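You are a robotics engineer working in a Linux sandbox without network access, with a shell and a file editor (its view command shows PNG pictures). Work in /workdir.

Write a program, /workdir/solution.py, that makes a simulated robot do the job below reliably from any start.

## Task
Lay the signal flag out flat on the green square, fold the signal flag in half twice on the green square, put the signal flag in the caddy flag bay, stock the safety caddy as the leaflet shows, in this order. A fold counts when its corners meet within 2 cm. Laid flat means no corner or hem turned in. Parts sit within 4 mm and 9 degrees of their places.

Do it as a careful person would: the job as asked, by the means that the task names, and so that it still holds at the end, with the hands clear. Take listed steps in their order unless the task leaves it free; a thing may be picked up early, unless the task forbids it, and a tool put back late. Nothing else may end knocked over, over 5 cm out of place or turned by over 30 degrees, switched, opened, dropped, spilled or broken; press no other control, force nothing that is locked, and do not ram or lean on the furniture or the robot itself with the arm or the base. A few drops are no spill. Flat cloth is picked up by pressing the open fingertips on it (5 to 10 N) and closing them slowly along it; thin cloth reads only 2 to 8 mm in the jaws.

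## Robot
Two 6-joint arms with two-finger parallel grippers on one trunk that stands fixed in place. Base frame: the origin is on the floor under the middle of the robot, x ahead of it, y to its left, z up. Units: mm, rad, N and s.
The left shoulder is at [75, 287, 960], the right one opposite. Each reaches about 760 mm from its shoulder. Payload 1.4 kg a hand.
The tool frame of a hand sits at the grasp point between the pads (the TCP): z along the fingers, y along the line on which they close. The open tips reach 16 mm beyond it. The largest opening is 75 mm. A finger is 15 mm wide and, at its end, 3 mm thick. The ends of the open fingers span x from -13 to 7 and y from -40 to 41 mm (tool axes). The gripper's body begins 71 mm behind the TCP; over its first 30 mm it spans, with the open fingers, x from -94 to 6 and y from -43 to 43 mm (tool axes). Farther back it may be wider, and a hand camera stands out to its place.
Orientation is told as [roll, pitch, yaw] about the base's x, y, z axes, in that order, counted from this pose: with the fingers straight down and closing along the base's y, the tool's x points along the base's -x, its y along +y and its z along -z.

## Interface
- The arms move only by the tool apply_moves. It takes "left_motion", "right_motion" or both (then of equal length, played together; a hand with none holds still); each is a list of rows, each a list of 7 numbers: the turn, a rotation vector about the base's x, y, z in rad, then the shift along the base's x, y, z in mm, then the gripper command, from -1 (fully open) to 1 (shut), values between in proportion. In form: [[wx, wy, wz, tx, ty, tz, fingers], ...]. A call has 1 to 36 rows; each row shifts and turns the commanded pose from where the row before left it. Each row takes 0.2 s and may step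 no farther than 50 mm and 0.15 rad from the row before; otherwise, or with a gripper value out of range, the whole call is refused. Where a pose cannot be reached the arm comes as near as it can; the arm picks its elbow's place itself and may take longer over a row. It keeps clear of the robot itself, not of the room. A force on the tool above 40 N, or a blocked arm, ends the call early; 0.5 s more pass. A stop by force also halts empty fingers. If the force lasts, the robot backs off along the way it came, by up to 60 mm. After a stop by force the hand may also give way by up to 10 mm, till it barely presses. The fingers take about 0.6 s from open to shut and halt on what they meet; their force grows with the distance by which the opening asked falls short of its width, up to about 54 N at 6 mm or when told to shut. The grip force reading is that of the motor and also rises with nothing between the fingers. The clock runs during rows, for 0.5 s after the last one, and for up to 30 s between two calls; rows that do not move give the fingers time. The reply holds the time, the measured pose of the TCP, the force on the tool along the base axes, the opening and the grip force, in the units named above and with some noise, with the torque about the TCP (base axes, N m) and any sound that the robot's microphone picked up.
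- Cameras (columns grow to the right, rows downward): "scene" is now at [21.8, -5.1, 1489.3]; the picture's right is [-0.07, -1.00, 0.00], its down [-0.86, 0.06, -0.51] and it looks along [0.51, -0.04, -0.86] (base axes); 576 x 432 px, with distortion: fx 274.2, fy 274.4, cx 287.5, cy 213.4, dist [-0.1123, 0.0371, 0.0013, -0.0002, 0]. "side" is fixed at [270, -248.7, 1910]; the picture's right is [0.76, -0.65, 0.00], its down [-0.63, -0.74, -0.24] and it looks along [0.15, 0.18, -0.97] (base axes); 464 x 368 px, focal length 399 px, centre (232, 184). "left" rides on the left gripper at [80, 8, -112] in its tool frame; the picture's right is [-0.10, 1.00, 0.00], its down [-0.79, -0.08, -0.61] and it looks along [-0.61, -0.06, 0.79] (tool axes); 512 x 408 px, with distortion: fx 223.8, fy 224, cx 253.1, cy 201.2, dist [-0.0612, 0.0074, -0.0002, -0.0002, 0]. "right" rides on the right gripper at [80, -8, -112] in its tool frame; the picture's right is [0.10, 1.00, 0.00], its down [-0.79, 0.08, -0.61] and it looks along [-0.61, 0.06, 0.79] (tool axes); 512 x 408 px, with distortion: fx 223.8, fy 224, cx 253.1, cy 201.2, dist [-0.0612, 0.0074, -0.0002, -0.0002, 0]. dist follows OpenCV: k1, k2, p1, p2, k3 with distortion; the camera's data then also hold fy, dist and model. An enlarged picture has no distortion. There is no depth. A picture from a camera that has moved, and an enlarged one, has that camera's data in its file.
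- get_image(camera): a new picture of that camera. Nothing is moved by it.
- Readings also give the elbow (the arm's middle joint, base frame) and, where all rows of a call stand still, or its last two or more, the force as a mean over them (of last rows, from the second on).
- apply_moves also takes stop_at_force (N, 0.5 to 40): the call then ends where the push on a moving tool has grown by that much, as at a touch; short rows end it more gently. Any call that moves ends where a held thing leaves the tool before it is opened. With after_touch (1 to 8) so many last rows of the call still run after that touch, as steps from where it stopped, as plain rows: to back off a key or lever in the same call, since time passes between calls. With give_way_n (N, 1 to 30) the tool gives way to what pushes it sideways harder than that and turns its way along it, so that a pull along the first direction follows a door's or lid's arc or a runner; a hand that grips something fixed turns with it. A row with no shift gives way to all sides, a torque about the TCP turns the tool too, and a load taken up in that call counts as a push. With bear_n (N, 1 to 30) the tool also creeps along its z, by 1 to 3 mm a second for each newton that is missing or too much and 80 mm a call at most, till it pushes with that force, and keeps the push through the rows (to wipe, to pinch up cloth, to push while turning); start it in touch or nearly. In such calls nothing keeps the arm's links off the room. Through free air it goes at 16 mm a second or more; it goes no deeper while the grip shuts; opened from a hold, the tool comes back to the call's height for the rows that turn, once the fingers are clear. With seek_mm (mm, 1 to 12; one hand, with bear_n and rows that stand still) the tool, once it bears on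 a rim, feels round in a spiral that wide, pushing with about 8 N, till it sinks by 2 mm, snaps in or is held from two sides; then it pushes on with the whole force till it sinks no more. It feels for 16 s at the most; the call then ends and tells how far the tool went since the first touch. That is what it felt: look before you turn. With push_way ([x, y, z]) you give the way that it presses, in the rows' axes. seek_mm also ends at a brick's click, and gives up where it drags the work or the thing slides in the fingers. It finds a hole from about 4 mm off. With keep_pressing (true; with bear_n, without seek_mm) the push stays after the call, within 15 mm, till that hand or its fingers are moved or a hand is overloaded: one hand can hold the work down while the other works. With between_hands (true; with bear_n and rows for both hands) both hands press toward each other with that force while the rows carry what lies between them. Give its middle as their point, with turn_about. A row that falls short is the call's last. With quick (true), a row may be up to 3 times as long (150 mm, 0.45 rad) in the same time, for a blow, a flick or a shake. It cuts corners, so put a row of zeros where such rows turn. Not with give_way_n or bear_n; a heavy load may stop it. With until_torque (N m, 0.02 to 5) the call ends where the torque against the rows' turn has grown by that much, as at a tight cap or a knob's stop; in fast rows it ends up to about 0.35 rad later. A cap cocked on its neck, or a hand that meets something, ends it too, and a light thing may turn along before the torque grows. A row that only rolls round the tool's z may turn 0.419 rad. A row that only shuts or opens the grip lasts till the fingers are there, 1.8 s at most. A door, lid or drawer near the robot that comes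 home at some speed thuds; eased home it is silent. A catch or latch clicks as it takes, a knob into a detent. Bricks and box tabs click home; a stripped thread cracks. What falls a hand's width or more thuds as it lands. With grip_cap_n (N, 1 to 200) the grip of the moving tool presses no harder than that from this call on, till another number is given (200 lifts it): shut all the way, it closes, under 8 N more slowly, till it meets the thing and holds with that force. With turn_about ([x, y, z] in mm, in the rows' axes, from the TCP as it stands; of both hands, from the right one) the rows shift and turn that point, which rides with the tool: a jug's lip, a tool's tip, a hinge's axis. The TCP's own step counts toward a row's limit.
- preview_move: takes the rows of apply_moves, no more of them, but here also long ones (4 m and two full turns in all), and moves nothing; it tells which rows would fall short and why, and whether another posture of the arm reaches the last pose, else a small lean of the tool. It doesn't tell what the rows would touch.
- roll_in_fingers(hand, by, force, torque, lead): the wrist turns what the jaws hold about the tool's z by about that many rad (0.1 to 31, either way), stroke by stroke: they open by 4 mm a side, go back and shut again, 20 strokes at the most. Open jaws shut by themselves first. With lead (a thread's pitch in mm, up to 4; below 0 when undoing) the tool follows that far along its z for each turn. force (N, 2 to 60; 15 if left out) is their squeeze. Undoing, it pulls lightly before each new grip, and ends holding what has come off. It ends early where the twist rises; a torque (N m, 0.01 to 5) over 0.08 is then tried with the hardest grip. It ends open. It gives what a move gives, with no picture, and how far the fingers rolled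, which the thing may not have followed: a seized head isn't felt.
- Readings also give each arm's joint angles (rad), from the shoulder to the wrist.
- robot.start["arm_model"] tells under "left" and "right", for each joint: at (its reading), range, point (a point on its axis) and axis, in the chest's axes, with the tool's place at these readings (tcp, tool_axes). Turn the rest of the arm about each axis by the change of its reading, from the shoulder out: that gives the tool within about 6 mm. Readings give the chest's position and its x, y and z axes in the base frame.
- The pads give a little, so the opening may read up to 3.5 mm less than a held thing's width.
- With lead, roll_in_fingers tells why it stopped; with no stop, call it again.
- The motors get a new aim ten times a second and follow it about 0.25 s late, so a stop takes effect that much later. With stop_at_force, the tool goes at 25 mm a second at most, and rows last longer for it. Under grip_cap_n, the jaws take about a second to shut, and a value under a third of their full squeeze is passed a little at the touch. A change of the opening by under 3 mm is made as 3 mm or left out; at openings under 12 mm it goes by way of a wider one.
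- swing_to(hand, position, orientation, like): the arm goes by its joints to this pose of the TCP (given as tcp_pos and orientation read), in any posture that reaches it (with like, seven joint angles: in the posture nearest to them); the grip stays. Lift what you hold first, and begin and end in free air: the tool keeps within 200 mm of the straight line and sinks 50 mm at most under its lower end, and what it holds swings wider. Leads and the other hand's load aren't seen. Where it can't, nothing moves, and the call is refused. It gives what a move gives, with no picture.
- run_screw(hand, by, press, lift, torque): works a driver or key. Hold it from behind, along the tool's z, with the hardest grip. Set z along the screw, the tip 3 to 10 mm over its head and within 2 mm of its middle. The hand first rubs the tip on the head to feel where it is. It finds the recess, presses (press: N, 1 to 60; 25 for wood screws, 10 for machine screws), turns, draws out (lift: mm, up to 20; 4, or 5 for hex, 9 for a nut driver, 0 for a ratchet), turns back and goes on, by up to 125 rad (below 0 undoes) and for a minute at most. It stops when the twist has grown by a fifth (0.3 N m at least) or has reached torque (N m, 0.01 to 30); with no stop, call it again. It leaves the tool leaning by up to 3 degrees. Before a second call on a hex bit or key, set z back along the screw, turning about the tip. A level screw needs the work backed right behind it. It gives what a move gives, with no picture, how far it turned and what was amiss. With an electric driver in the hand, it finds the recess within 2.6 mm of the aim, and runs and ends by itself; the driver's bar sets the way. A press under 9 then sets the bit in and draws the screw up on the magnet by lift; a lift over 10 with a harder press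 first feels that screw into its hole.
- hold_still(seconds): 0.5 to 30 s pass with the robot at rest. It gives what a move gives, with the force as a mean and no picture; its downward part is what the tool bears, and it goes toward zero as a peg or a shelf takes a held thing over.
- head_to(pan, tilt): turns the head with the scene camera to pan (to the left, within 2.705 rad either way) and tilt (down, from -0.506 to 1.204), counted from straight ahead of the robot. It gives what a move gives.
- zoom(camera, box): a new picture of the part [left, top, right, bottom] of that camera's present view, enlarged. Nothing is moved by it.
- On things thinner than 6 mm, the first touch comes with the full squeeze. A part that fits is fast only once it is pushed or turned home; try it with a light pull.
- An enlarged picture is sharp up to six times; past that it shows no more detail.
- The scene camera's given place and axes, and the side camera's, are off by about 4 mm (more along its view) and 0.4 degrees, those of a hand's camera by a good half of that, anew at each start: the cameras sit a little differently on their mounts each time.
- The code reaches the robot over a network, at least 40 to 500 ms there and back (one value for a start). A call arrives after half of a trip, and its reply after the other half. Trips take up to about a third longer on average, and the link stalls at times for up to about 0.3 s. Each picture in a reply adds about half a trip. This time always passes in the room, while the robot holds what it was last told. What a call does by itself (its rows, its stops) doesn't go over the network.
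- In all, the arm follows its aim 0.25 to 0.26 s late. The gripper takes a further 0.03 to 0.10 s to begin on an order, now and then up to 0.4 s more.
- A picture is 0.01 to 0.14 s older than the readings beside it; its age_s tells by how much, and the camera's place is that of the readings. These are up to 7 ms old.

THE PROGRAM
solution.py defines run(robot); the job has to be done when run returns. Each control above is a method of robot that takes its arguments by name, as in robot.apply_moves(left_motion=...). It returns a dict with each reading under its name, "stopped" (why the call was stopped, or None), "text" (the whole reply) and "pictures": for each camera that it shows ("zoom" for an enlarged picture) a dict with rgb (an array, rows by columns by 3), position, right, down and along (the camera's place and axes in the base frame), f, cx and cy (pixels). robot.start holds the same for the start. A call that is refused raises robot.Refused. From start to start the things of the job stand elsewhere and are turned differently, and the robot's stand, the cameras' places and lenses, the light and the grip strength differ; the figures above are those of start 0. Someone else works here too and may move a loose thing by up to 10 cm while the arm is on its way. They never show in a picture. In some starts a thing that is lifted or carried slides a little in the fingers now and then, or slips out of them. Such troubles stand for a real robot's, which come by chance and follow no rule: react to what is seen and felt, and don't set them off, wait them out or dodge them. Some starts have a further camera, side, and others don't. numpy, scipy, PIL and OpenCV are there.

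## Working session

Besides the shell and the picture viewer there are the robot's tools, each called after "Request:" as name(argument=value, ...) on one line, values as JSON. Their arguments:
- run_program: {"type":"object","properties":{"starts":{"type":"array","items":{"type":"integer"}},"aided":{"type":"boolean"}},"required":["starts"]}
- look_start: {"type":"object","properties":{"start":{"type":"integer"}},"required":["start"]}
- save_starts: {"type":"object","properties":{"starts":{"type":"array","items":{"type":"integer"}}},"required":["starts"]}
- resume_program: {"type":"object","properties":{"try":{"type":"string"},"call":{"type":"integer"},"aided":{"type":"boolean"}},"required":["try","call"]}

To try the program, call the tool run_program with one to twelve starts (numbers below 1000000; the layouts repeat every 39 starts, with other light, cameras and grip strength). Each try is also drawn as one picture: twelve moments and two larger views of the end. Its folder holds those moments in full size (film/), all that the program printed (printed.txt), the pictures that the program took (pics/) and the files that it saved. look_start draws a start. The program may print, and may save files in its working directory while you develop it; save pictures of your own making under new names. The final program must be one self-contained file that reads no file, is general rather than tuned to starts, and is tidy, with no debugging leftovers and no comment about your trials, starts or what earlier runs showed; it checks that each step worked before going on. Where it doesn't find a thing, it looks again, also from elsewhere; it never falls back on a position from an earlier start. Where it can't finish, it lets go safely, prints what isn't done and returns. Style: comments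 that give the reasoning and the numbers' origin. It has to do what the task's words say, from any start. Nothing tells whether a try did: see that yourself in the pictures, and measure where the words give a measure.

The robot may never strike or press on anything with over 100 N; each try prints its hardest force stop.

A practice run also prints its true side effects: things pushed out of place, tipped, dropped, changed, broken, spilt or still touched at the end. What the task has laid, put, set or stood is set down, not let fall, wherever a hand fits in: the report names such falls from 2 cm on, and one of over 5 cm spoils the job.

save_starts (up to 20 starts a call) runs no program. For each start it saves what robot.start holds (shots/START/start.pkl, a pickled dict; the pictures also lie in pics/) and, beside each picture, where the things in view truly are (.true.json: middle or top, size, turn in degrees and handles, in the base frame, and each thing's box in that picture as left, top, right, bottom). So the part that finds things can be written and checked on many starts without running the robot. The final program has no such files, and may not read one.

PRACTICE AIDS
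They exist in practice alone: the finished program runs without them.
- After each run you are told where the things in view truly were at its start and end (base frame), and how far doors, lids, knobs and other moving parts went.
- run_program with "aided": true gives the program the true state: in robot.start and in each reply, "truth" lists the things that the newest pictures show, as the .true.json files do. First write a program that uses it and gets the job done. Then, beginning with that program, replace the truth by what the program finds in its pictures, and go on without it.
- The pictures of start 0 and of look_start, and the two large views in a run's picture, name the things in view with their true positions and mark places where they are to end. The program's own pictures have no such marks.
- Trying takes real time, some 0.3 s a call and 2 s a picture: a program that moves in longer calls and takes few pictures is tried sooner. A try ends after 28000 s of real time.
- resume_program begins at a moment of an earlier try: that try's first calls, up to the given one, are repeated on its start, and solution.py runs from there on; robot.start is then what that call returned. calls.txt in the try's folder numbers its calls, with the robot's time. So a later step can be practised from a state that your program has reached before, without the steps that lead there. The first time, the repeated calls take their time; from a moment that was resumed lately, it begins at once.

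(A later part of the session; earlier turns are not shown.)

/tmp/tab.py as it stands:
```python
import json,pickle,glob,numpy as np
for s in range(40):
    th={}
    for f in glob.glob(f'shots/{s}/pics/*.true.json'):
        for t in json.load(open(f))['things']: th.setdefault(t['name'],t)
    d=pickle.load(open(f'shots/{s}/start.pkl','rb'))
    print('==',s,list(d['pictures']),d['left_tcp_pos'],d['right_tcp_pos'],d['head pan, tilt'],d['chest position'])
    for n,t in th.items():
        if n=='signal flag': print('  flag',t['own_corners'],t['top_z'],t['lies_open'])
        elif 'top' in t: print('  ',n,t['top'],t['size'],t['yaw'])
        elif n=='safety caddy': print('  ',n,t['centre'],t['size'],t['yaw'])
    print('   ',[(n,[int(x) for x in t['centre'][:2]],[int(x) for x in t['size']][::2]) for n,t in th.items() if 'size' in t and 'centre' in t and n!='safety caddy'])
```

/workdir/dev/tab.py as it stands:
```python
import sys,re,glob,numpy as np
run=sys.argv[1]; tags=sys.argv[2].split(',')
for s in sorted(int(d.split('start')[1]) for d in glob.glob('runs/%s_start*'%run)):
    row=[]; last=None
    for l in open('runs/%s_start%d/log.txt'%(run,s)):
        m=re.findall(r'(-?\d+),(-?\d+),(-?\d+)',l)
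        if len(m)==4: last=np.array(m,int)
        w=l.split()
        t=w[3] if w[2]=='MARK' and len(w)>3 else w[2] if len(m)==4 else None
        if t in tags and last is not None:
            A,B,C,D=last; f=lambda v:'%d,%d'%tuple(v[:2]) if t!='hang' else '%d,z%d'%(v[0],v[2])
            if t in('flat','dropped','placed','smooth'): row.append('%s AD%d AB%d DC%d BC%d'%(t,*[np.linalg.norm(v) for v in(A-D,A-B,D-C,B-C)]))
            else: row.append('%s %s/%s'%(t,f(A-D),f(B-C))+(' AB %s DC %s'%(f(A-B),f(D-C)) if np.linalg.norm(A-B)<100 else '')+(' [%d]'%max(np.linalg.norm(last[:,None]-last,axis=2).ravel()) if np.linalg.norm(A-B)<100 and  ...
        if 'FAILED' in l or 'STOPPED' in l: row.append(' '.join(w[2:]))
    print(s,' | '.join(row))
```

Request:
run_program(starts=[22,23,24,25,26,27,28,29,30,31,32,33], aided=true)

```text
start 22: the program ran to its end; ended at 1150 s after 446 calls; force stops 0; side effects: none; picture: runs/135_start22/film.png
truly, at the start (base frame, mm): signal flag middle [416.0, 87.0, 743.0], its own corners [[239.0, 208.0, 740.0], [288.0, -84.0, 740.0], [473.0, 158.0, 741.0], [535.0, 280.0, 740.0]], 74% lying open; green square top [435.0, 65.0, 740.0], turned -90.0 degrees; caddy flag bay top [387.0, -285.0, 744.0], turned -90.0 degrees; signal horn middle [350.0, -522.0, 804.0], turned -11.0 degrees; flashlight middle [631.0, -484.0, 797.0], turned 121.0 degrees; spare plug tube middle [332.0, -616.0, 790.0], turned 92.0 degrees; shear pin tube middle [410.0, -460.0, 775.0], turned 160.0 degrees; large bung middle [574.0, -602.0, 782.0], turned -45.0 degrees; medium bung middle [361.0, -721.0, 776.0], turned -89.0 degrees; small bung middle [282.0, -467.0, 770.0], turned -11.0 degrees; patch tub middle [580.0, -674.0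, 778.0], turned -14.0 degrees; safety caddy middle [450.0, -285.0, 760.0], turned -90.0 degrees
truly, at the end (base frame, mm): signal flag middle [377.0, -279.0, 750.0], its own corners [[445.0, -192.0, 744.0], [481.0, -294.0, 744.0], [425.0, -193.0, 746.0], [439.0, -186.0, 747.0]], 26% lying open; green square top [435.0, 65.0, 740.0], turned -90.0 degrees; caddy flag bay top [387.0, -285.0, 744.0], turned -90.0 degrees; signal horn middle [570.0, -205.0, 808.0], turned -12.0 degrees; flashlight middle [570.0, -267.0, 801.0], turned 140.0 degrees; spare plug tube middle [332.0, -616.0, 790.0], turned 92.0 degrees; shear pin tube middle [410.0, -460.0, 775.0], turned 160.0 degrees; large bung middle [574.0, -602.0, 782.0], turned -45.0 degrees; medium bung middle [361.0, -721.0, 776.0], turned -89.0 degrees; small bung middle [282.0, -467.0, 770.0], turned -11.0 degrees; patch tub middle [580.0, -674.0, 778.0], turned -14.0 degrees

start 23: the program ran to its end; ended at 626 s after 282 calls; force stops 0; side effects: none; picture: runs/135_start23/film.png
truly, at the start (base frame, mm): signal flag middle [513.0, 115.0, 743.0], its own corners [[378.0, 282.0, 740.0], [341.0, -11.0, 740.0], [589.0, 167.0, 741.0], [683.0, 266.0, 740.0]], 74% lying open; green square top [485.0, 115.0, 740.0], turned -90.0 degrees; caddy flag bay top [437.0, -235.0, 744.0], turned -90.0 degrees; signal horn middle [598.0, -473.0, 804.0], turned 23.0 degrees; flashlight middle [477.0, -415.0, 797.0], turned -25.0 degrees; spare plug tube middle [405.0, -649.0, 790.0], turned -68.0 degrees; shear pin tube middle [675.0, -460.0, 775.0], turned -168.0 degrees; large bung middle [483.0, -525.0, 782.0], turned 164.0 degrees; medium bung middle [369.0, -558.0, 776.0], turned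 -18.0 degrees; small bung middle [605.0, -644.0, 770.0], turned -19.0 degrees; patch tub middle [377.0, -473.0, 778.0], turned 26.0 degrees; safety caddy middle [500.0, -235.0, 760.0], turned -90.0 degrees
truly, at the end (base frame, mm): signal flag middle [434.0, 47.0, 746.0], its own corners [[621.0, 161.0, 740.0], [306.0, 68.0, 744.0], [235.0, -8.0, 734.0], [558.0, -107.0, 740.0]], 62% lying open; green square top [485.0, 115.0, 740.0], turned -90.0 degrees; caddy flag bay top [437.0, -235.0, 744.0], turned -90.0 degrees; signal horn middle [598.0, -473.0, 804.0], turned 23.0 degrees; flashlight middle [477.0, -415.0, 797.0], turned -25.0 degrees; spare plug tube middle [405.0, -649.0, 790.0], turned -68.0 degrees; shear pin tube middle [675.0, -460.0, 775.0], turned -168.0 degrees; large bung middle [483.0, -525.0, 782.0], turned 164.0 degrees; medium bung middle [369.0, -558.0, 776.0], turned -18.0 degrees; small bung middle [605.0, -644.0, 770.0], turned -19.0 degrees; patch tub middle [377.0, -473.0, 778.0], turned 26.0 degrees

start 24: the program ran to its end; ended at 924 s after 469 calls; force stops 0; side effects: none; picture: runs/135_start24/film.png
truly, at the start (base frame, mm): signal flag middle [409.0, 260.0, 743.0], its own corners [[283.0, 434.0, 740.0], [230.0, 144.0, 740.0], [487.0, 308.0, 741.0], [587.0, 401.0, 740.0]], 74% lying open; green square top [385.0, 215.0, 740.0], turned -90.0 degrees; caddy flag bay top [337.0, -135.0, 744.0], turned -90.0 degrees; signal horn middle [424.0, -305.0, 804.0], turned -163.0 degrees; flashlight middle [547.0, -404.0, 797.0], turned -168.0 degrees; spare plug tube middle [485.0, -342.0, 790.0], turned 106.0 degrees; shear pin tube middle [492.0, -469.0, 775.0], turned -139.0 degrees; large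 bung middle [248.0, -317.0, 782.0], turned 49.0 degrees; medium bung middle [549.0, -305.0, 776.0], turned -141.0 degrees; small bung middle [344.0, -312.0, 770.0], turned 95.0 degrees; patch tub middle [347.0, -537.0, 778.0], turned 174.0 degrees; safety caddy middle [400.0, -135.0, 760.0], turned -90.0 degrees
truly, at the end (base frame, mm): signal flag middle [322.0, -100.0, 754.0], its own corners [[403.0, -22.0, 758.0], [328.0, -129.0, 744.0], [387.0, -38.0, 778.0], [400.0, -21.0, 765.0]], 24% lying open; green square top [385.0, 215.0, 740.0], turned -90.0 degrees; caddy flag bay top [337.0, -135.0, 744.0], turned -90.0 degrees; signal horn middle [521.0, -55.0, 808.0], turned -70.0 degrees; flashlight middle [521.0, -117.0, 801.0], turned -137.0 degrees; spare plug tube middle [521.0, -171.0, 794.0], turned 45.0 degrees; shear pin tube middle [522.0, -221.0, 779.0], turned -105.0 degrees; large bung middle [462.0, -51.0, 786.0], turned -176.0 degrees; medium bung middle [463.0, -110.0, 780.0], turned -126.0 degrees; small bung middle [464.0, -161.0, 774.0], turned 113.0 degrees; patch tub middle [463.0, -217.0, 782.0], turned -153.0 degrees

start 25: the program ran to its end; ended at 942 s after 499 calls; force stops 0; side effects: none; picture: runs/135_start25/film.png
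truly, at the start (base frame, mm): signal flag middle [499.0, 240.0, 743.0], its own corners [[313.0, 346.0, 740.0], [384.0, 59.0, 740.0], [550.0, 315.0, 741.0], [603.0, 441.0, 740.0]], 74% lying open; green square top [485.0, 215.0, 740.0], turned -90.0 degrees; caddy flag bay top [437.0, -135.0, 744.0], turned -90.0 degrees; signal horn middle [444.0, -457.0, 804.0], turned 93.0 degrees; flashlight middle [601.0, -329.0, 797.0], turned 10.0 degrees; spare plug tube middle [406.0, -562.0, 790.0], turned 104.0 degrees; shear pin tube middle [659.0, -492.0, 775.0], turned -34.0 degrees; large bung middle [427.0, -372.0, 782.0], turned 99.0 degrees; medium bung middle [658.0, -404.0, 776.0], turned 56.0 degrees; small bung middle [372.0, -330.0, 770.0], turned -49.0 degrees; patch tub middle [360.0, -439.0, 778.0], turned -176.0 degrees; safety caddy middle [500.0, -135.0, 760.0], turned -90.0 degrees
truly, at the end (base frame, mm): signal flag middle [429.0, -107.0, 754.0], its own corners [[502.0, -21.0, 764.0], [524.0, -190.0, 748.0], [490.0, -22.0, 790.0], [495.0, -24.0, 761.0]], 26% lying open; green square top [485.0, 215.0, 740.0], turned -90.0 degrees; caddy flag bay top [437.0, -135.0, 744.0], turned -90.0 degrees; signal horn middle [622.0, -56.0, 808.0], turned 97.0 degrees; flashlight middle [621.0, -118.0, 801.0], turned 36.0 degrees; spare plug tube middle [622.0, -172.0, 794.0], turned -175.0 degrees; shear pin tube middle [621.0, -221.0, 779.0], turned -8.0 degrees; large bung middle [564.0, -51.0, 786.0], turned 140.0 degrees; medium bung middle [563.0, -112.0, 780.0], turned 86.0 degrees; small bung middle [564.0, -162.0, 774.0], turned -22.0 degrees; patch tub middle [564.0, -218.0, 782.0], turned -168.0 degrees

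start 26: the program ran to its end; ended at 883 s after 464 calls; force stops 0; side effects: none; picture: runs/135_start26/film.png
truly, at the start (base frame, mm): signal flag middle [465.0, 123.0, 743.0], its own corners [[296.0, 255.0, 740.0], [327.0, -39.0, 740.0], [526.0, 191.0, 741.0], [597.0, 308.0, 740.0]], 74% lying open; green square top [435.0, 115.0, 740.0], turned -90.0 degrees; caddy flag bay top [387.0, -235.0, 744.0], turned -90.0 degrees; signal horn middle [420.0, -583.0, 804.0], turned -24.0 degrees; flashlight middle [624.0, -410.0, 797.0], turned 179.0 degrees; spare plug tube middle [288.0, -477.0, 790.0], turned -81.0 degrees; shear pin tube middle [490.0, -403.0, 775.0], turned -106.0 degrees; large bung middle [608.0, -527.0, 782.0], turned -25.0 degrees; medium bung middle [309.0, -610.0, 776.0], turned 71.0 degrees; small bung middle [439.0, -511.0, 770.0], turned 90.0 degrees; patch tub middle [492.0, -486.0, 778.0], turned 73.0 degrees; safety caddy middle [450.0, -235.0, 760.0], turned -90.0 degrees
truly, at the end (base frame, mm): signal flag middle [375.0, -231.0, 752.0], its own corners [[435.0, -137.0, 744.0], [474.0, -237.0, 763.0], [409.0, -135.0, 769.0], [429.0, -136.0, 746.0]], 26% lying open; green square top [435.0, 115.0, 740.0], turned -90.0 degrees; caddy flag bay top [387.0, -235.0, 744.0], turned -90.0 degrees; signal horn middle [571.0, -156.0, 808.0], turned -23.0 degrees; flashlight middle [571.0, -217.0, 801.0], turned -159.0 degrees; spare plug tube middle [571.0, -270.0, 794.0], turned 31.0 degrees; shear pin tube middle [573.0, -321.0, 779.0], turned -89.0 degrees; large bung middle [514.0, -152.0, 786.0], turned 21.0 degrees; medium bung middle [514.0, -211.0, 780.0], turned 112.0 degrees; small bung middle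 [514.0, -261.0, 774.0], turned 126.0 degrees; patch tub middle [514.0, -317.0, 782.0], turned 84.0 degrees

start 27: the program ran to its end; ended at 1147 s after 422 calls; force stops 0; side effects: none; picture: runs/135_start27/film.png
truly, at the start (base frame, mm): signal flag middle [401.0, 223.0, 743.0], its own corners [[284.0, 403.0, 740.0], [216.0, 115.0, 740.0], [481.0, 267.0, 741.0], [586.0, 354.0, 740.0]], 74% lying open; green square top [385.0, 165.0, 740.0], turned -90.0 degrees; caddy flag bay top [337.0, -185.0, 744.0], turned -90.0 degrees; signal horn middle [313.0, -487.0, 804.0], turned 1.0 degrees; flashlight middle [542.0, -432.0, 797.0], turned 81.0 degrees; spare plug tube middle [549.0, -370.0, 790.0], turned 86.0 degrees; shear pin tube middle [352.0, -424.0, 775.0], turned -158.0 degrees; large bung middle [376.0, -606.0, 782.0], turned 73.0 degrees; medium bung middle [440.0, -509.0, 776.0], turned 27.0 degrees; small bung middle [257.0, -458.0, 770.0], turned -151.0 degrees; patch tub middle [502.0, -604.0, 778.0], turned -61.0 degrees; safety caddy middle [400.0, -185.0, 760.0], turned -90.0 degrees
truly, at the end (base frame, mm): signal flag middle [319.0, -191.0, 751.0], its own corners [[350.0, -86.0, 744.0], [430.0, -155.0, 754.0], [287.0, -77.0, 761.0], [340.0, -83.0, 745.0]], 26% lying open; green square top [385.0, 165.0, 740.0], turned -90.0 degrees; caddy flag bay top [338.0, -185.0, 744.0], turned -90.0 degrees; signal horn middle [263.0, -659.0, 764.0], turned -88.0 degrees; flashlight middle [522.0, -167.0, 801.0], turned 115.0 degrees; spare plug tube middle [549.0, -370.0, 790.0], turned 86.0 degrees; shear pin tube middle [352.0, -424.0, 775.0], turned -158.0 degrees; large bung middle [377.0, -606.0, 782.0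], turned 73.0 degrees; medium bung middle [440.0, -509.0, 776.0], turned 27.0 degrees; small bung middle [257.0, -458.0, 770.0], turned -151.0 degrees; patch tub middle [502.0, -604.0, 778.0], turned -61.0 degrees

start 28: the program ran to its end; ended at 519 s after 228 calls; force stops 0; side effects: none; picture: runs/135_start28/film.png
truly, at the start (base frame, mm): signal flag middle [493.0, 176.0, 743.0], its own corners [[314.0, 295.0, 740.0], [366.0, 4.0, 740.0], [549.0, 247.0, 741.0], [610.0, 370.0, 740.0]], 74% lying open; green square top [435.0, 165.0, 740.0], turned -90.0 degrees; caddy flag bay top [387.0, -185.0, 744.0], turned -90.0 degrees; signal horn middle [611.0, -391.0, 804.0], turned 72.0 degrees; flashlight middle [488.0, -421.0, 797.0], turned 150.0 degrees; spare plug tube middle [333.0, -413.0, 790.0], turned 95.0 degrees; shear pin tube middle [717.0, -414.0, 775.0], turned 7.0 degrees; large bung middle [471.0, -601.0, 782.0], turned -20.0 degrees; medium bung middle [275.0, -406.0, 776.0], turned -29.0 degrees; small bung middle [392.0, -406.0, 770.0], turned -29.0 degrees; patch tub middle [370.0, -353.0, 778.0], turned -69.0 degrees; safety caddy middle [450.0, -185.0, 760.0], turned -90.0 degrees
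truly, at the end (base frame, mm): signal flag middle [561.0, 226.0, 747.0], its own corners [[547.0, 425.0, 740.0], [367.0, 135.0, 740.0], [613.0, 8.0, 747.0], [679.0, 351.0, 753.0]], 69% lying open; green square top [435.0, 165.0, 740.0], turned -90.0 degrees; caddy flag bay top [387.0, -185.0, 744.0], turned -90.0 degrees; signal horn middle [611.0, -391.0, 804.0], turned 72.0 degrees; flashlight middle [488.0, -421.0, 797.0], turned 150.0 degrees; spare plug tube middle [333.0, -413.0, 790.0], turned 95.0 degrees; shear pin tube middle [717.0, -414.0, 775.0], turned 7.0 degrees; large bung middle [471.0, -601.0, 782.0], turned -20.0 degrees; medium bung middle [275.0, -406.0, 776.0], turned -29.0 degrees; small bung middle [392.0, -406.0, 770.0], turned -29.0 degrees; patch tub middle [370.0, -353.0, 778.0], turned -69.0 degrees

start 29: the program ran to its end; ended at 814 s after 353 calls; force stops 0; side effects: none; picture: runs/135_start29/film.png
truly, at the start (base frame, mm): signal flag middle [466.0, 195.0, 743.0], its own corners [[293.0, 322.0, 740.0], [331.0, 28.0, 740.0], [526.0, 263.0, 741.0], [592.0, 383.0, 740.0]], 74% lying open; green square top [435.0, 165.0, 740.0], turned -90.0 degrees; caddy flag bay top [387.0, -185.0, 744.0], turned -90.0 degrees; signal horn middle [502.0, -597.0, 804.0], turned -79.0 degrees; flashlight middle [538.0, -432.0, 797.0], turned -15.0 degrees; spare plug tube middle [341.0, -483.0, 790.0], turned -92.0 degrees; shear pin tube middle [705.0, -326.0, 775.0], turned -165.0 degrees; large bung middle [391.0, -362.0, 782.0], turned -61.0 degrees; medium bung middle [417.0, -446.0, 776.0], turned -59.0 degrees; small bung middle [646.0, -424.0, 770.0], turned -49.0 degrees; patch tub middle [421.0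, -537.0, 778.0], turned -16.0 degrees; safety caddy middle [450.0, -185.0, 760.0], turned -90.0 degrees
truly, at the end (base frame, mm): signal flag middle [372.0, -197.0, 749.0], its own corners [[423.0, -101.0, 744.0], [423.0, -126.0, 761.0], [414.0, -104.0, 745.0], [425.0, -111.0, 745.0]], 22% lying open; green square top [435.0, 165.0, 740.0], turned -90.0 degrees; caddy flag bay top [387.0, -185.0, 744.0], turned -90.0 degrees; signal horn middle [571.0, -106.0, 808.0], turned -79.0 degrees; flashlight middle [571.0, -168.0, 801.0], turned 8.0 degrees; spare plug tube middle [341.0, -483.0, 790.0], turned -92.0 degrees; shear pin tube middle [705.0, -326.0, 775.0], turned -165.0 degrees; large bung middle [391.0, -362.0, 782.0], turned -61.0 degrees; medium bung middle [417.0, -446.0, 776.0], turned -59.0 degrees; small bung middle [646.0, -424.0, 770.0], turned -49.0 degrees; patch tub middle [421.0, -537.0, 778.0], turned -16.0 degrees

start 30: the program ran to its end; ended at 591 s after 261 calls; force stops 0; side effects: none; picture: runs/135_start30/film.png
truly, at the start (base frame, mm): signal flag middle [409.0, 170.0, 743.0], its own corners [[282.0, 343.0, 740.0], [231.0, 52.0, 740.0], [486.0, 218.0, 741.0], [585.0, 312.0, 740.0]], 74% lying open; green square top [385.0, 165.0, 740.0], turned -90.0 degrees; caddy flag bay top [337.0, -185.0, 744.0], turned -90.0 degrees; signal horn middle [432.0, -360.0, 804.0], turned -128.0 degrees; flashlight middle [520.0, -419.0, 797.0], turned 47.0 degrees; spare plug tube middle [202.0, -373.0, 790.0], turned -128.0 degrees; shear pin tube middle [270.0, -532.0, 775.0], turned 69.0 degrees; large bung middle [293.0, -356.0, 782.0], turned -155.0 degrees; medium bung middle [438.0, -433.0, 776.0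], turned -18.0 degrees; small bung middle [396.0, -588.0, 770.0], turned 3.0 degrees; patch tub middle [268.0, -428.0, 778.0], turned 151.0 degrees; safety caddy middle [400.0, -185.0, 760.0], turned -90.0 degrees
truly, at the end (base frame, mm): signal flag middle [494.0, 173.0, 746.0], its own corners [[435.0, 344.0, 740.0], [448.0, -8.0, 740.0], [624.0, 44.0, 750.0], [483.0, 333.0, 740.0]], 38% lying open; green square top [385.0, 165.0, 740.0], turned -90.0 degrees; caddy flag bay top [337.0, -185.0, 744.0], turned -90.0 degrees; signal horn middle [432.0, -360.0, 804.0], turned -128.0 degrees; flashlight middle [520.0, -419.0, 797.0], turned 47.0 degrees; spare plug tube middle [202.0, -373.0, 790.0], turned -128.0 degrees; shear pin tube middle [270.0, -532.0, 775.0], turned 69.0 degrees; large bung middle [293.0, -356.0, 782.0], turned -155.0 degrees; medium bung middle [438.0, -433.0, 776.0], turned -18.0 degrees; small bung middle [396.0, -588.0, 770.0], turned 3.0 degrees; patch tub middle [268.0, -428.0, 778.0], turned 151.0 degrees

start 31: the program ran to its end; ended at 912 s after 490 calls; force stops 0; side effects: none; picture: runs/135_start31/film.png
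truly, at the start (base frame, mm): signal flag middle [482.0, 201.0, 743.0], its own corners [[313.0, 333.0, 740.0], [343.0, 38.0, 740.0], [543.0, 268.0, 741.0], [613.0, 386.0, 740.0]], 74% lying open; green square top [435.0, 165.0, 740.0], turned -90.0 degrees; caddy flag bay top [387.0, -185.0, 744.0], turned -90.0 degrees; signal horn middle [351.0, -383.0, 804.0], turned 157.0 degrees; flashlight middle [505.0, -500.0, 797.0], turned -154.0 degrees; spare plug tube middle [250.0, -469.0, 790.0], turned -127.0 degrees; shear pin tube middle [482.0, -577.0, 775.0], turned -130.0 degrees; large bung middle [515.0, -373.0, 782.0], turned 38.0 degrees; medium bung middle [585.0, -489.0, 776.0], turned -87.0 degrees; small bung middle [261.0, -324.0, 770.0], turned -106.0 degrees; patch tub middle [327.0, -457.0, 778.0], turned -33.0 degrees; safety caddy middle [450.0, -185.0, 760.0], turned -90.0 degrees
truly, at the end (base frame, mm): signal flag middle [376.0, -183.0, 750.0], its own corners [[424.0, -89.0, 744.0], [462.0, -173.0, 744.0], [398.0, -71.0, 775.0], [425.0, -91.0, 744.0]], 25% lying open; green square top [435.0, 165.0, 740.0], turned -90.0 degrees; caddy flag bay top [387.0, -185.0, 744.0], turned -90.0 degrees; signal horn middle [571.0, -105.0, 808.0], turned 145.0 degrees; flashlight middle [571.0, -168.0, 801.0], turned -122.0 degrees; spare plug tube middle [571.0, -221.0, 794.0], turned 8.0 degrees; shear pin tube middle [571.0, -272.0, 779.0], turned -100.0 degrees; large bung middle [512.0, -103.0, 786.0], turned 73.0 degrees; medium bung middle [513.0, -162.0, 780.0], turned -43.0 degrees; small bung middle [501.0, -205.0, 786.0], turned -116.0 degrees; patch tub middle [512.0, -267.0, 782.0], turned -27.0 degrees

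start 32: the program ran to its end; ended at 848 s after 363 calls; force stops 0; side effects: none; picture: runs/135_start32/film.png
truly, at the start (base frame, mm): signal flag middle [380.0, 145.0, 743.0], its own corners [[224.0, 293.0, 740.0], [225.0, -2.0, 740.0], [449.0, 205.0, 741.0], [528.0, 317.0, 740.0]], 74% lying open; green square top [385.0, 115.0, 740.0], turned -90.0 degrees; caddy flag bay top [337.0, -235.0, 744.0], turned -90.0 degrees; signal horn middle [657.0, -557.0, 804.0], turned -41.0 degrees; flashlight middle [401.0, -438.0, 797.0], turned -144.0 degrees; spare plug tube middle [399.0, -543.0, 790.0], turned 88.0 degrees; shear pin tube middle [276.0, -623.0, 775.0], turned 173.0 degrees; large bung middle [642.0, -411.0, 782.0], turned -158.0 degrees; medium bung middle [588.0, -477.0, 776.0], turned 46.0 degrees; small bung middle [328.0, -426.0, 770.0], turned -68.0 degrees; patch tub middle [462.0, -548.0, 778.0], turned 156.0 degrees; safety caddy middle [400.0, -235.0, 760.0], turned -90.0 degrees
truly, at the end (base frame, mm): signal flag middle [329.0, -232.0, 750.0], its own corners [[385.0, -140.0, 744.0], [423.0, -270.0, 744.0], [369.0, -121.0, 768.0], [374.0, -129.0, 745.0]], 26% lying open; green square top [385.0, 115.0, 740.0], turned -90.0 degrees; caddy flag bay top [337.0, -235.0, 744.0], turned -90.0 degrees; signal horn middle [521.0, -155.0, 808.0], turned -48.0 degrees; flashlight middle [520.0, -218.0, 801.0], turned -113.0 degrees; spare plug tube middle [521.0, -271.0, 794.0], turned 61.0 degrees; shear pin tube middle [521.0, -322.0, 779.0], turned -133.0 degrees; large bung middle [642.0, -411.0, 782.0], turned -158.0 degrees; medium bung middle [588.0, -477.0, 776.0], turned 46.0 degrees; small bung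 middle [328.0, -426.0, 770.0], turned -68.0 degrees; patch tub middle [462.0, -548.0, 778.0], turned 156.0 degrees

start 33: the program ran to its end; ended at 839 s after 455 calls; force stops 0; side effects: none; picture: runs/135_start33/film.png
truly, at the start (base frame, mm): signal flag middle [448.0, 297.0, 743.0], its own corners [[289.0, 441.0, 740.0], [296.0, 146.0, 740.0], [513.0, 360.0, 741.0], [593.0, 471.0, 740.0]], 74% lying open; green square top [435.0, 265.0, 740.0], turned -90.0 degrees; caddy flag bay top [387.0, -85.0, 744.0], turned -90.0 degrees; signal horn middle [352.0, -458.0, 804.0], turned -10.0 degrees; flashlight middle [313.0, -366.0, 797.0], turned 145.0 degrees; spare plug tube middle [665.0, -324.0, 790.0], turned -175.0 degrees; shear pin tube middle [526.0, -258.0, 775.0], turned 151.0 degrees; large bung middle [429.0, -309.0, 782.0], turned -130.0 degrees; medium bung middle [542.0, -349.0, 776.0], turned -16.0 degrees; small bung middle [590.0, -484.0, 770.0], turned 84.0 degrees; patch tub middle [443.0, -381.0, 778.0], turned 130.0 degrees; safety caddy middle [450.0, -85.0, 760.0], turned -90.0 degrees
truly, at the end (base frame, mm): signal flag middle [372.0, -92.0, 750.0], its own corners [[418.0, 3.0, 744.0], [471.0, -79.0, 744.0], [390.0, 9.0, 765.0], [416.0, -2.0, 745.0]], 23% lying open; green square top [435.0, 265.0, 740.0], turned -90.0 degrees; caddy flag bay top [387.0, -85.0, 744.0], turned -90.0 degrees; signal horn middle [571.0, -6.0, 808.0], turned 7.0 degrees; flashlight middle [571.0, -68.0, 801.0], turned -157.0 degrees; spare plug tube middle [571.0, -122.0, 794.0], turned -129.0 degrees; shear pin tube middle [571.0, -171.0, 779.0], turned 157.0 degrees; large bung middle [514.0, -1.0, 786.0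], turned -102.0 degrees; medium bung middle [512.0, -61.0, 780.0], turned 7.0 degrees; small bung middle [513.0, -111.0, 774.0], turned 125.0 degrees; patch tub middle [513.0, -168.0, 782.0], turned -174.0 degrees
```

```bash
cd /workdir && python3 dev/tab.py 135 one,lifted,over,landed,two,towed,BAY; for s in 22 23 24 25 26 27 28 29 30 31 32 33; do echo == $s; grep -E "FAILED|LIMIT|Error|SLIP" runs/135_start$s/log.txt | cut -c1-200; done
```

```text
22 one 4,6/7,7 | lifted 4,7/-5,-89 | over 4,6/15,-166 | landed 5,3/28,-173 | two 5,3/31,-171 | BAY 6,-6/55,-101 | STOPPED stopped in row 4 (right hand): the force on the tool changed by as much as was asked; the commanded pose now lies on the row's line, as far along as the tool got | STOPPED stopped in row 3 (right hand): the force on the tool changed by as much as was asked; the commanded pose now lies on the row's line, as far along as the tool got | FAILED the shear pin tube could not be put in
23 one -252,-64/-48,33 | FAILED the flag could not be drawn into place
24 one 1,0/-4,1 | lifted 1,3/-3,-79 | over 2,2/78,-155 | landed 5,-4/91,-164 | two 5,-4/101,-172 | towed 5,-4/93,-175 | BAY 3,-1/-59,-92 | STOPPED stopped in row 9 (right hand): the force on the tool changed by as much as was asked; the commanded pose now lies on the row's line, as far along as the tool got | STOPPED stopped in row 7 (right hand): the force on the tool changed by as much as was asked; the commanded pose now lies on the row's line, as far along as the tool got | STOPPED stopped in row 7 (right hand): the force on the tool changed by as much as was asked; the commanded pose now lies on the row's line, as far along as the tool got | STOPPED stopped in row 9 (right hand): the force on the tool changed by as much as was asked; the commanded pose now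 lies on the row's line, as far along as the tool got | STOPPED stopped in row 8 (right hand): the force on the tool changed by as much as was asked; the commanded pose now lies on the row's line, as far along as the tool got | STOPPED stopped in row 7 (right hand): the force on the tool changed by as much as was asked; the commanded pose now lies on the row's line, as far along as the tool got | STOPPED stopped in row 8 (right hand): the force on the tool changed by as much as was asked; the commanded pose now lies on the row's line, as far along as the tool got
25 one 1,13/-2,3 | lifted 0,15/1,-10 | over 0,15/1,-10 | two 0,15/1,-10 | lifted 0,16/-7,-94 | over 2,15/56,-161 | landed 5,8/66,-179 | two 5,7/76,-195 | towed 4,8/76,-191 | BAY 6,3/34,-167 | STOPPED stopped in row 10 (right hand): the force on the tool changed by as much as was asked; the commanded pose now lies on the row's line, as far along as the tool got | STOPPED stopped in row 6 (right hand): the force on the tool changed by as much as was asked; the commanded pose now lies on the row's line, as far along as the tool got | STOPPED stopped in row 7 (right hand): the force on the tool changed by as much as was asked; the commanded pose now lies on the row's line, as far along as the tool got | STOPPED stopped in row 7 (right hand): the force on the tool changed by as much as was asked; the commanded pose now lies on the row's line, as far along as the tool got | STOPPED stopped in row 9 (right hand): the force on the tool changed by as much as was asked; the commanded pose now lies on the row's line, as far along as the tool got | STOPPED stopped in row 7 (right hand): the force on the tool changed by as much as was asked; the commanded pose now lies on the row's line, as far along as the tool got | STOPPED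 stopped in row 4 (right hand): the force on the tool changed by as much as was asked; the commanded pose now lies on the row's line, as far along as the tool got | STOPPED stopped in row 4 (right hand): the force on the tool changed by as much as was asked; the commanded pose now lies on the row's line, as far along as the tool got | STOPPED stopped in row 5 (right hand): the force on the tool changed by as much as was asked; the commanded pose now lies on the row's line, as far along as the tool got | STOPPED stopped in row 4 (right hand): the force on the tool changed by as much as was asked; the commanded pose now lies on the row's line, as far along as the tool got
26 one 5,3/4,3 | lifted 4,4/2,-81 | over 5,2/62,-121 | landed 6,1/61,-135 | two 6,1/72,-140 | towed 5,2/82,-127 | BAY 6,-1/65,-102 | STOPPED stopped in row 10 (right hand): the force on the tool changed by as much as was asked; the commanded pose now lies on the row's line, as far along as the tool got | STOPPED stopped in row 4 (right hand): the force on the tool changed by as much as was asked; the commanded pose now lies on the row's line, as far along as the tool got | STOPPED stopped in row 8 (right hand): the force on the tool changed by as much as was asked; the commanded pose now lies on the row's line, as far along as the tool got | STOPPED stopped in row 8 (right hand): the force on the tool changed by as much as was asked; the commanded pose now lies on the row's line, as far along as the tool got | STOPPED stopped in row 4 (right hand): the force on the tool changed by as much as was asked; the commanded pose now lies on the row's line, as far along as the tool got | STOPPED stopped in row 4 (right hand): the force on the tool changed by as much as was asked; the commanded pose now lies on the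 row's line, as far along as the tool got | STOPPED stopped in row 3 (right hand): the force on the tool changed by as much as was asked; the commanded pose now lies on the row's line, as far along as the tool got
27 one 5,0/-1,3 | lifted 2,4/4,-89 | over 5,0/80,-141 | landed 7,-1/105,-150 | two 6,-1/114,-164 | towed 6,-2/118,-158 | BAY 10,-3/143,-78 | STOPPED stopped in row 8 (right hand): the force on the tool changed by as much as was asked; the commanded pose now lies on the row's line, as far along as the tool got | STOPPED stopped in row 10 (right hand): the held thing left the tool; the commanded pose is now the measured one | STOPPED stopped in row 11 (right hand): the force on the tool changed by as much as was asked; the commanded pose now lies on the row's line, as far along as the tool got | STOPPED stopped in row 4 (right hand): the force on the tool changed by as much as was asked; the commanded pose now lies on the row's line, as far along as the tool got | STOPPED stopped in row 12 (right hand): the force on the tool changed by as much as was asked; the commanded pose now lies on the row's line, as far along as the tool got | STOPPED stopped in row 12 (right hand): the force on the tool changed by as much as was asked; the commanded pose now lies on the row's line, as far along as the tool got | STOPPED stopped in row 12 (right hand): the force on the tool changed by as much as was asked; the commanded pose now lies on the row's line, as far along as the tool got | FAILED the signal horn could not be put in
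28 one 4,44/-171,121 | FAILED the flag was not found
29 one 6,6/5,-1 | lifted 7,6/1,-11 | over 8,3/0,-13 AB 9,39 DC 1,23 [80] | landed 7,5/0,-12 AB 12,11 DC 5,-6 [25] | two 6,6/7,-21 AB 2,19 DC 3,-8 [28] | towed 5,7/9,-20 AB 1,20 DC 5,-7 [28] | BAY -2,10/9,-22 AB 0,25 DC 11,-7 [30] | STOPPED stopped in row 4 (right hand): the force on the tool changed by as much as was asked; the commanded pose now lies on the row's line, as far along as the tool got | STOPPED stopped in row 8 (right hand): the force on the tool changed by as much as was asked; the commanded pose now lies on the row's line, as far along as the tool got | FAILED the shear pin tube was not found
30 one -44,8/-6,0 | FAILED the flag was not found
31 one -2,8/7,7 | lifted -7,16/14,-91 | over -4,13/51,-150 | landed 0,7/50,-161 | two 1,7/55,-171 | towed -2,8/68,-159 | BAY -1,2/63,-101 AB -37,83 DC 27,-20 [123] | STOPPED stopped in row 6 (right hand): the force on the tool changed by as much as was asked; the commanded pose now lies on the row's line, as far along as the tool got | STOPPED stopped in row 4 (right hand): the force on the tool changed by as much as was asked; the commanded pose now lies on the row's line, as far along as the tool got | STOPPED stopped in row 6 (right hand): the force on the tool changed by as much as was asked; the commanded pose now lies on the row's line, as far along as the tool got | STOPPED stopped in row 7 (right hand): the force on the tool changed by as much as was asked; the commanded pose now lies on the row's line, as far along as the tool got | STOPPED stopped in row 8 (right hand): the force on the tool changed by as much as was asked; the commanded pose now lies on the row's line, as far along as the tool got | STOPPED stopped in row 6 (right hand): the force on the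 tool changed by as much as was asked; the commanded pose now lies on the row's line, as far along as the tool got | STOPPED stopped in row 4 (right hand): the force on the tool changed by as much as was asked; the commanded pose now lies on the row's line, as far along as the tool got | STOPPED stopped in row 2 (right hand): the force on the tool changed by as much as was asked; the commanded pose now lies on the row's line, as far along as the tool got | STOPPED stopped in row 5 (right hand): the force on the tool changed by as much as was asked; the commanded pose now lies on the row's line, as far along as the tool got | STOPPED stopped in row 4 (right hand): the force on the tool changed by as much as was asked; the commanded pose now lies on the row's line, as far along as the tool got | STOPPED out of reach | STOPPED out of reach | STOPPED stopped in row 3 (right hand): the force on the tool changed by as much as was asked; the commanded pose now lies on the row's line, as far along as the tool got
32 one 4,1/-3,4 | lifted 3,3/4,4 | over 3,3/4,4 | two 3,3/4,4 | lifted 5,2/-2,-93 | over 7,-3/54,-151 | landed 8,-4/56,-160 | two 8,-4/63,-176 | towed 11,-6/65,-168 | BAY 11,-11/54,-148 | STOPPED stopped in row 9 (right hand): the force on the tool changed by as much as was asked; the commanded pose now lies on the row's line, as far along as the tool got | STOPPED stopped in row 4 (right hand): the force on the tool changed by as much as was asked; the commanded pose now lies on the row's line, as far along as the tool got | STOPPED stopped in row 10 (right hand): the force on the tool changed by as much as was asked; the commanded pose now lies on the row's line, as far along as the tool got | FAILED the hand finds no room to take the large bung
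33 one 4,7/-2,6 | lifted 1,12/5,-69 | over 3,8/47,-117 | landed 2,7/57,-128 | two 2,7/65,-144 | towed 2,8/63,-140 | BAY 2,5/80,-87 AB -52,81 DC 26,-11 [120] | STOPPED stopped in row 5 (right hand): the force on the tool changed by as much as was asked; the commanded pose now lies on the row's line, as far along as the tool got | STOPPED stopped in row 8 (right hand): the force on the tool changed by as much as was asked; the commanded pose now lies on the row's line, as far along as the tool got | STOPPED stopped in row 7 (right hand): the force on the tool changed by as much as was asked; the commanded pose now lies on the row's line, as far along as the tool got | STOPPED stopped in row 8 (right hand): the force on the tool changed by as much as was asked; the commanded pose now lies on the row's line, as far along as the tool got | STOPPED stopped in row 7 (right hand): the force on the tool changed by as much as was asked; the commanded pose now lies on the row's line, as far along as the tool got | STOPPED stopped in row 7 (right hand): the force on the tool changed by as much as was asked; the commanded pose now lies on the row's line, as far along as the tool got | STOPPED stopped in row 7 (right hand): the force on the tool changed by as much as was asked; the commanded pose now lies on the row's line, as far along as the tool got
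== 22
2425 #444 FAILED the shear pin tube could not be put in
== 23
 820 #154 SLIPPED left 0
1645 #282 FAILED the flag could not be drawn into place
== 24
== 25
== 26
== 27
2583 #420 FAILED the signal horn could not be put in
== 28
1043 #181 SLIPPED right 0
1426 #228 FAILED the flag was not found
== 29
2152 #351 FAILED the shear pin tube was not found
== 30
1322 #210 SLIPPED left 3
1818 #261 FAILED the flag was not found
== 31
== 32
2234 #361 FAILED the hand finds no room to take the large bung
== 33
```

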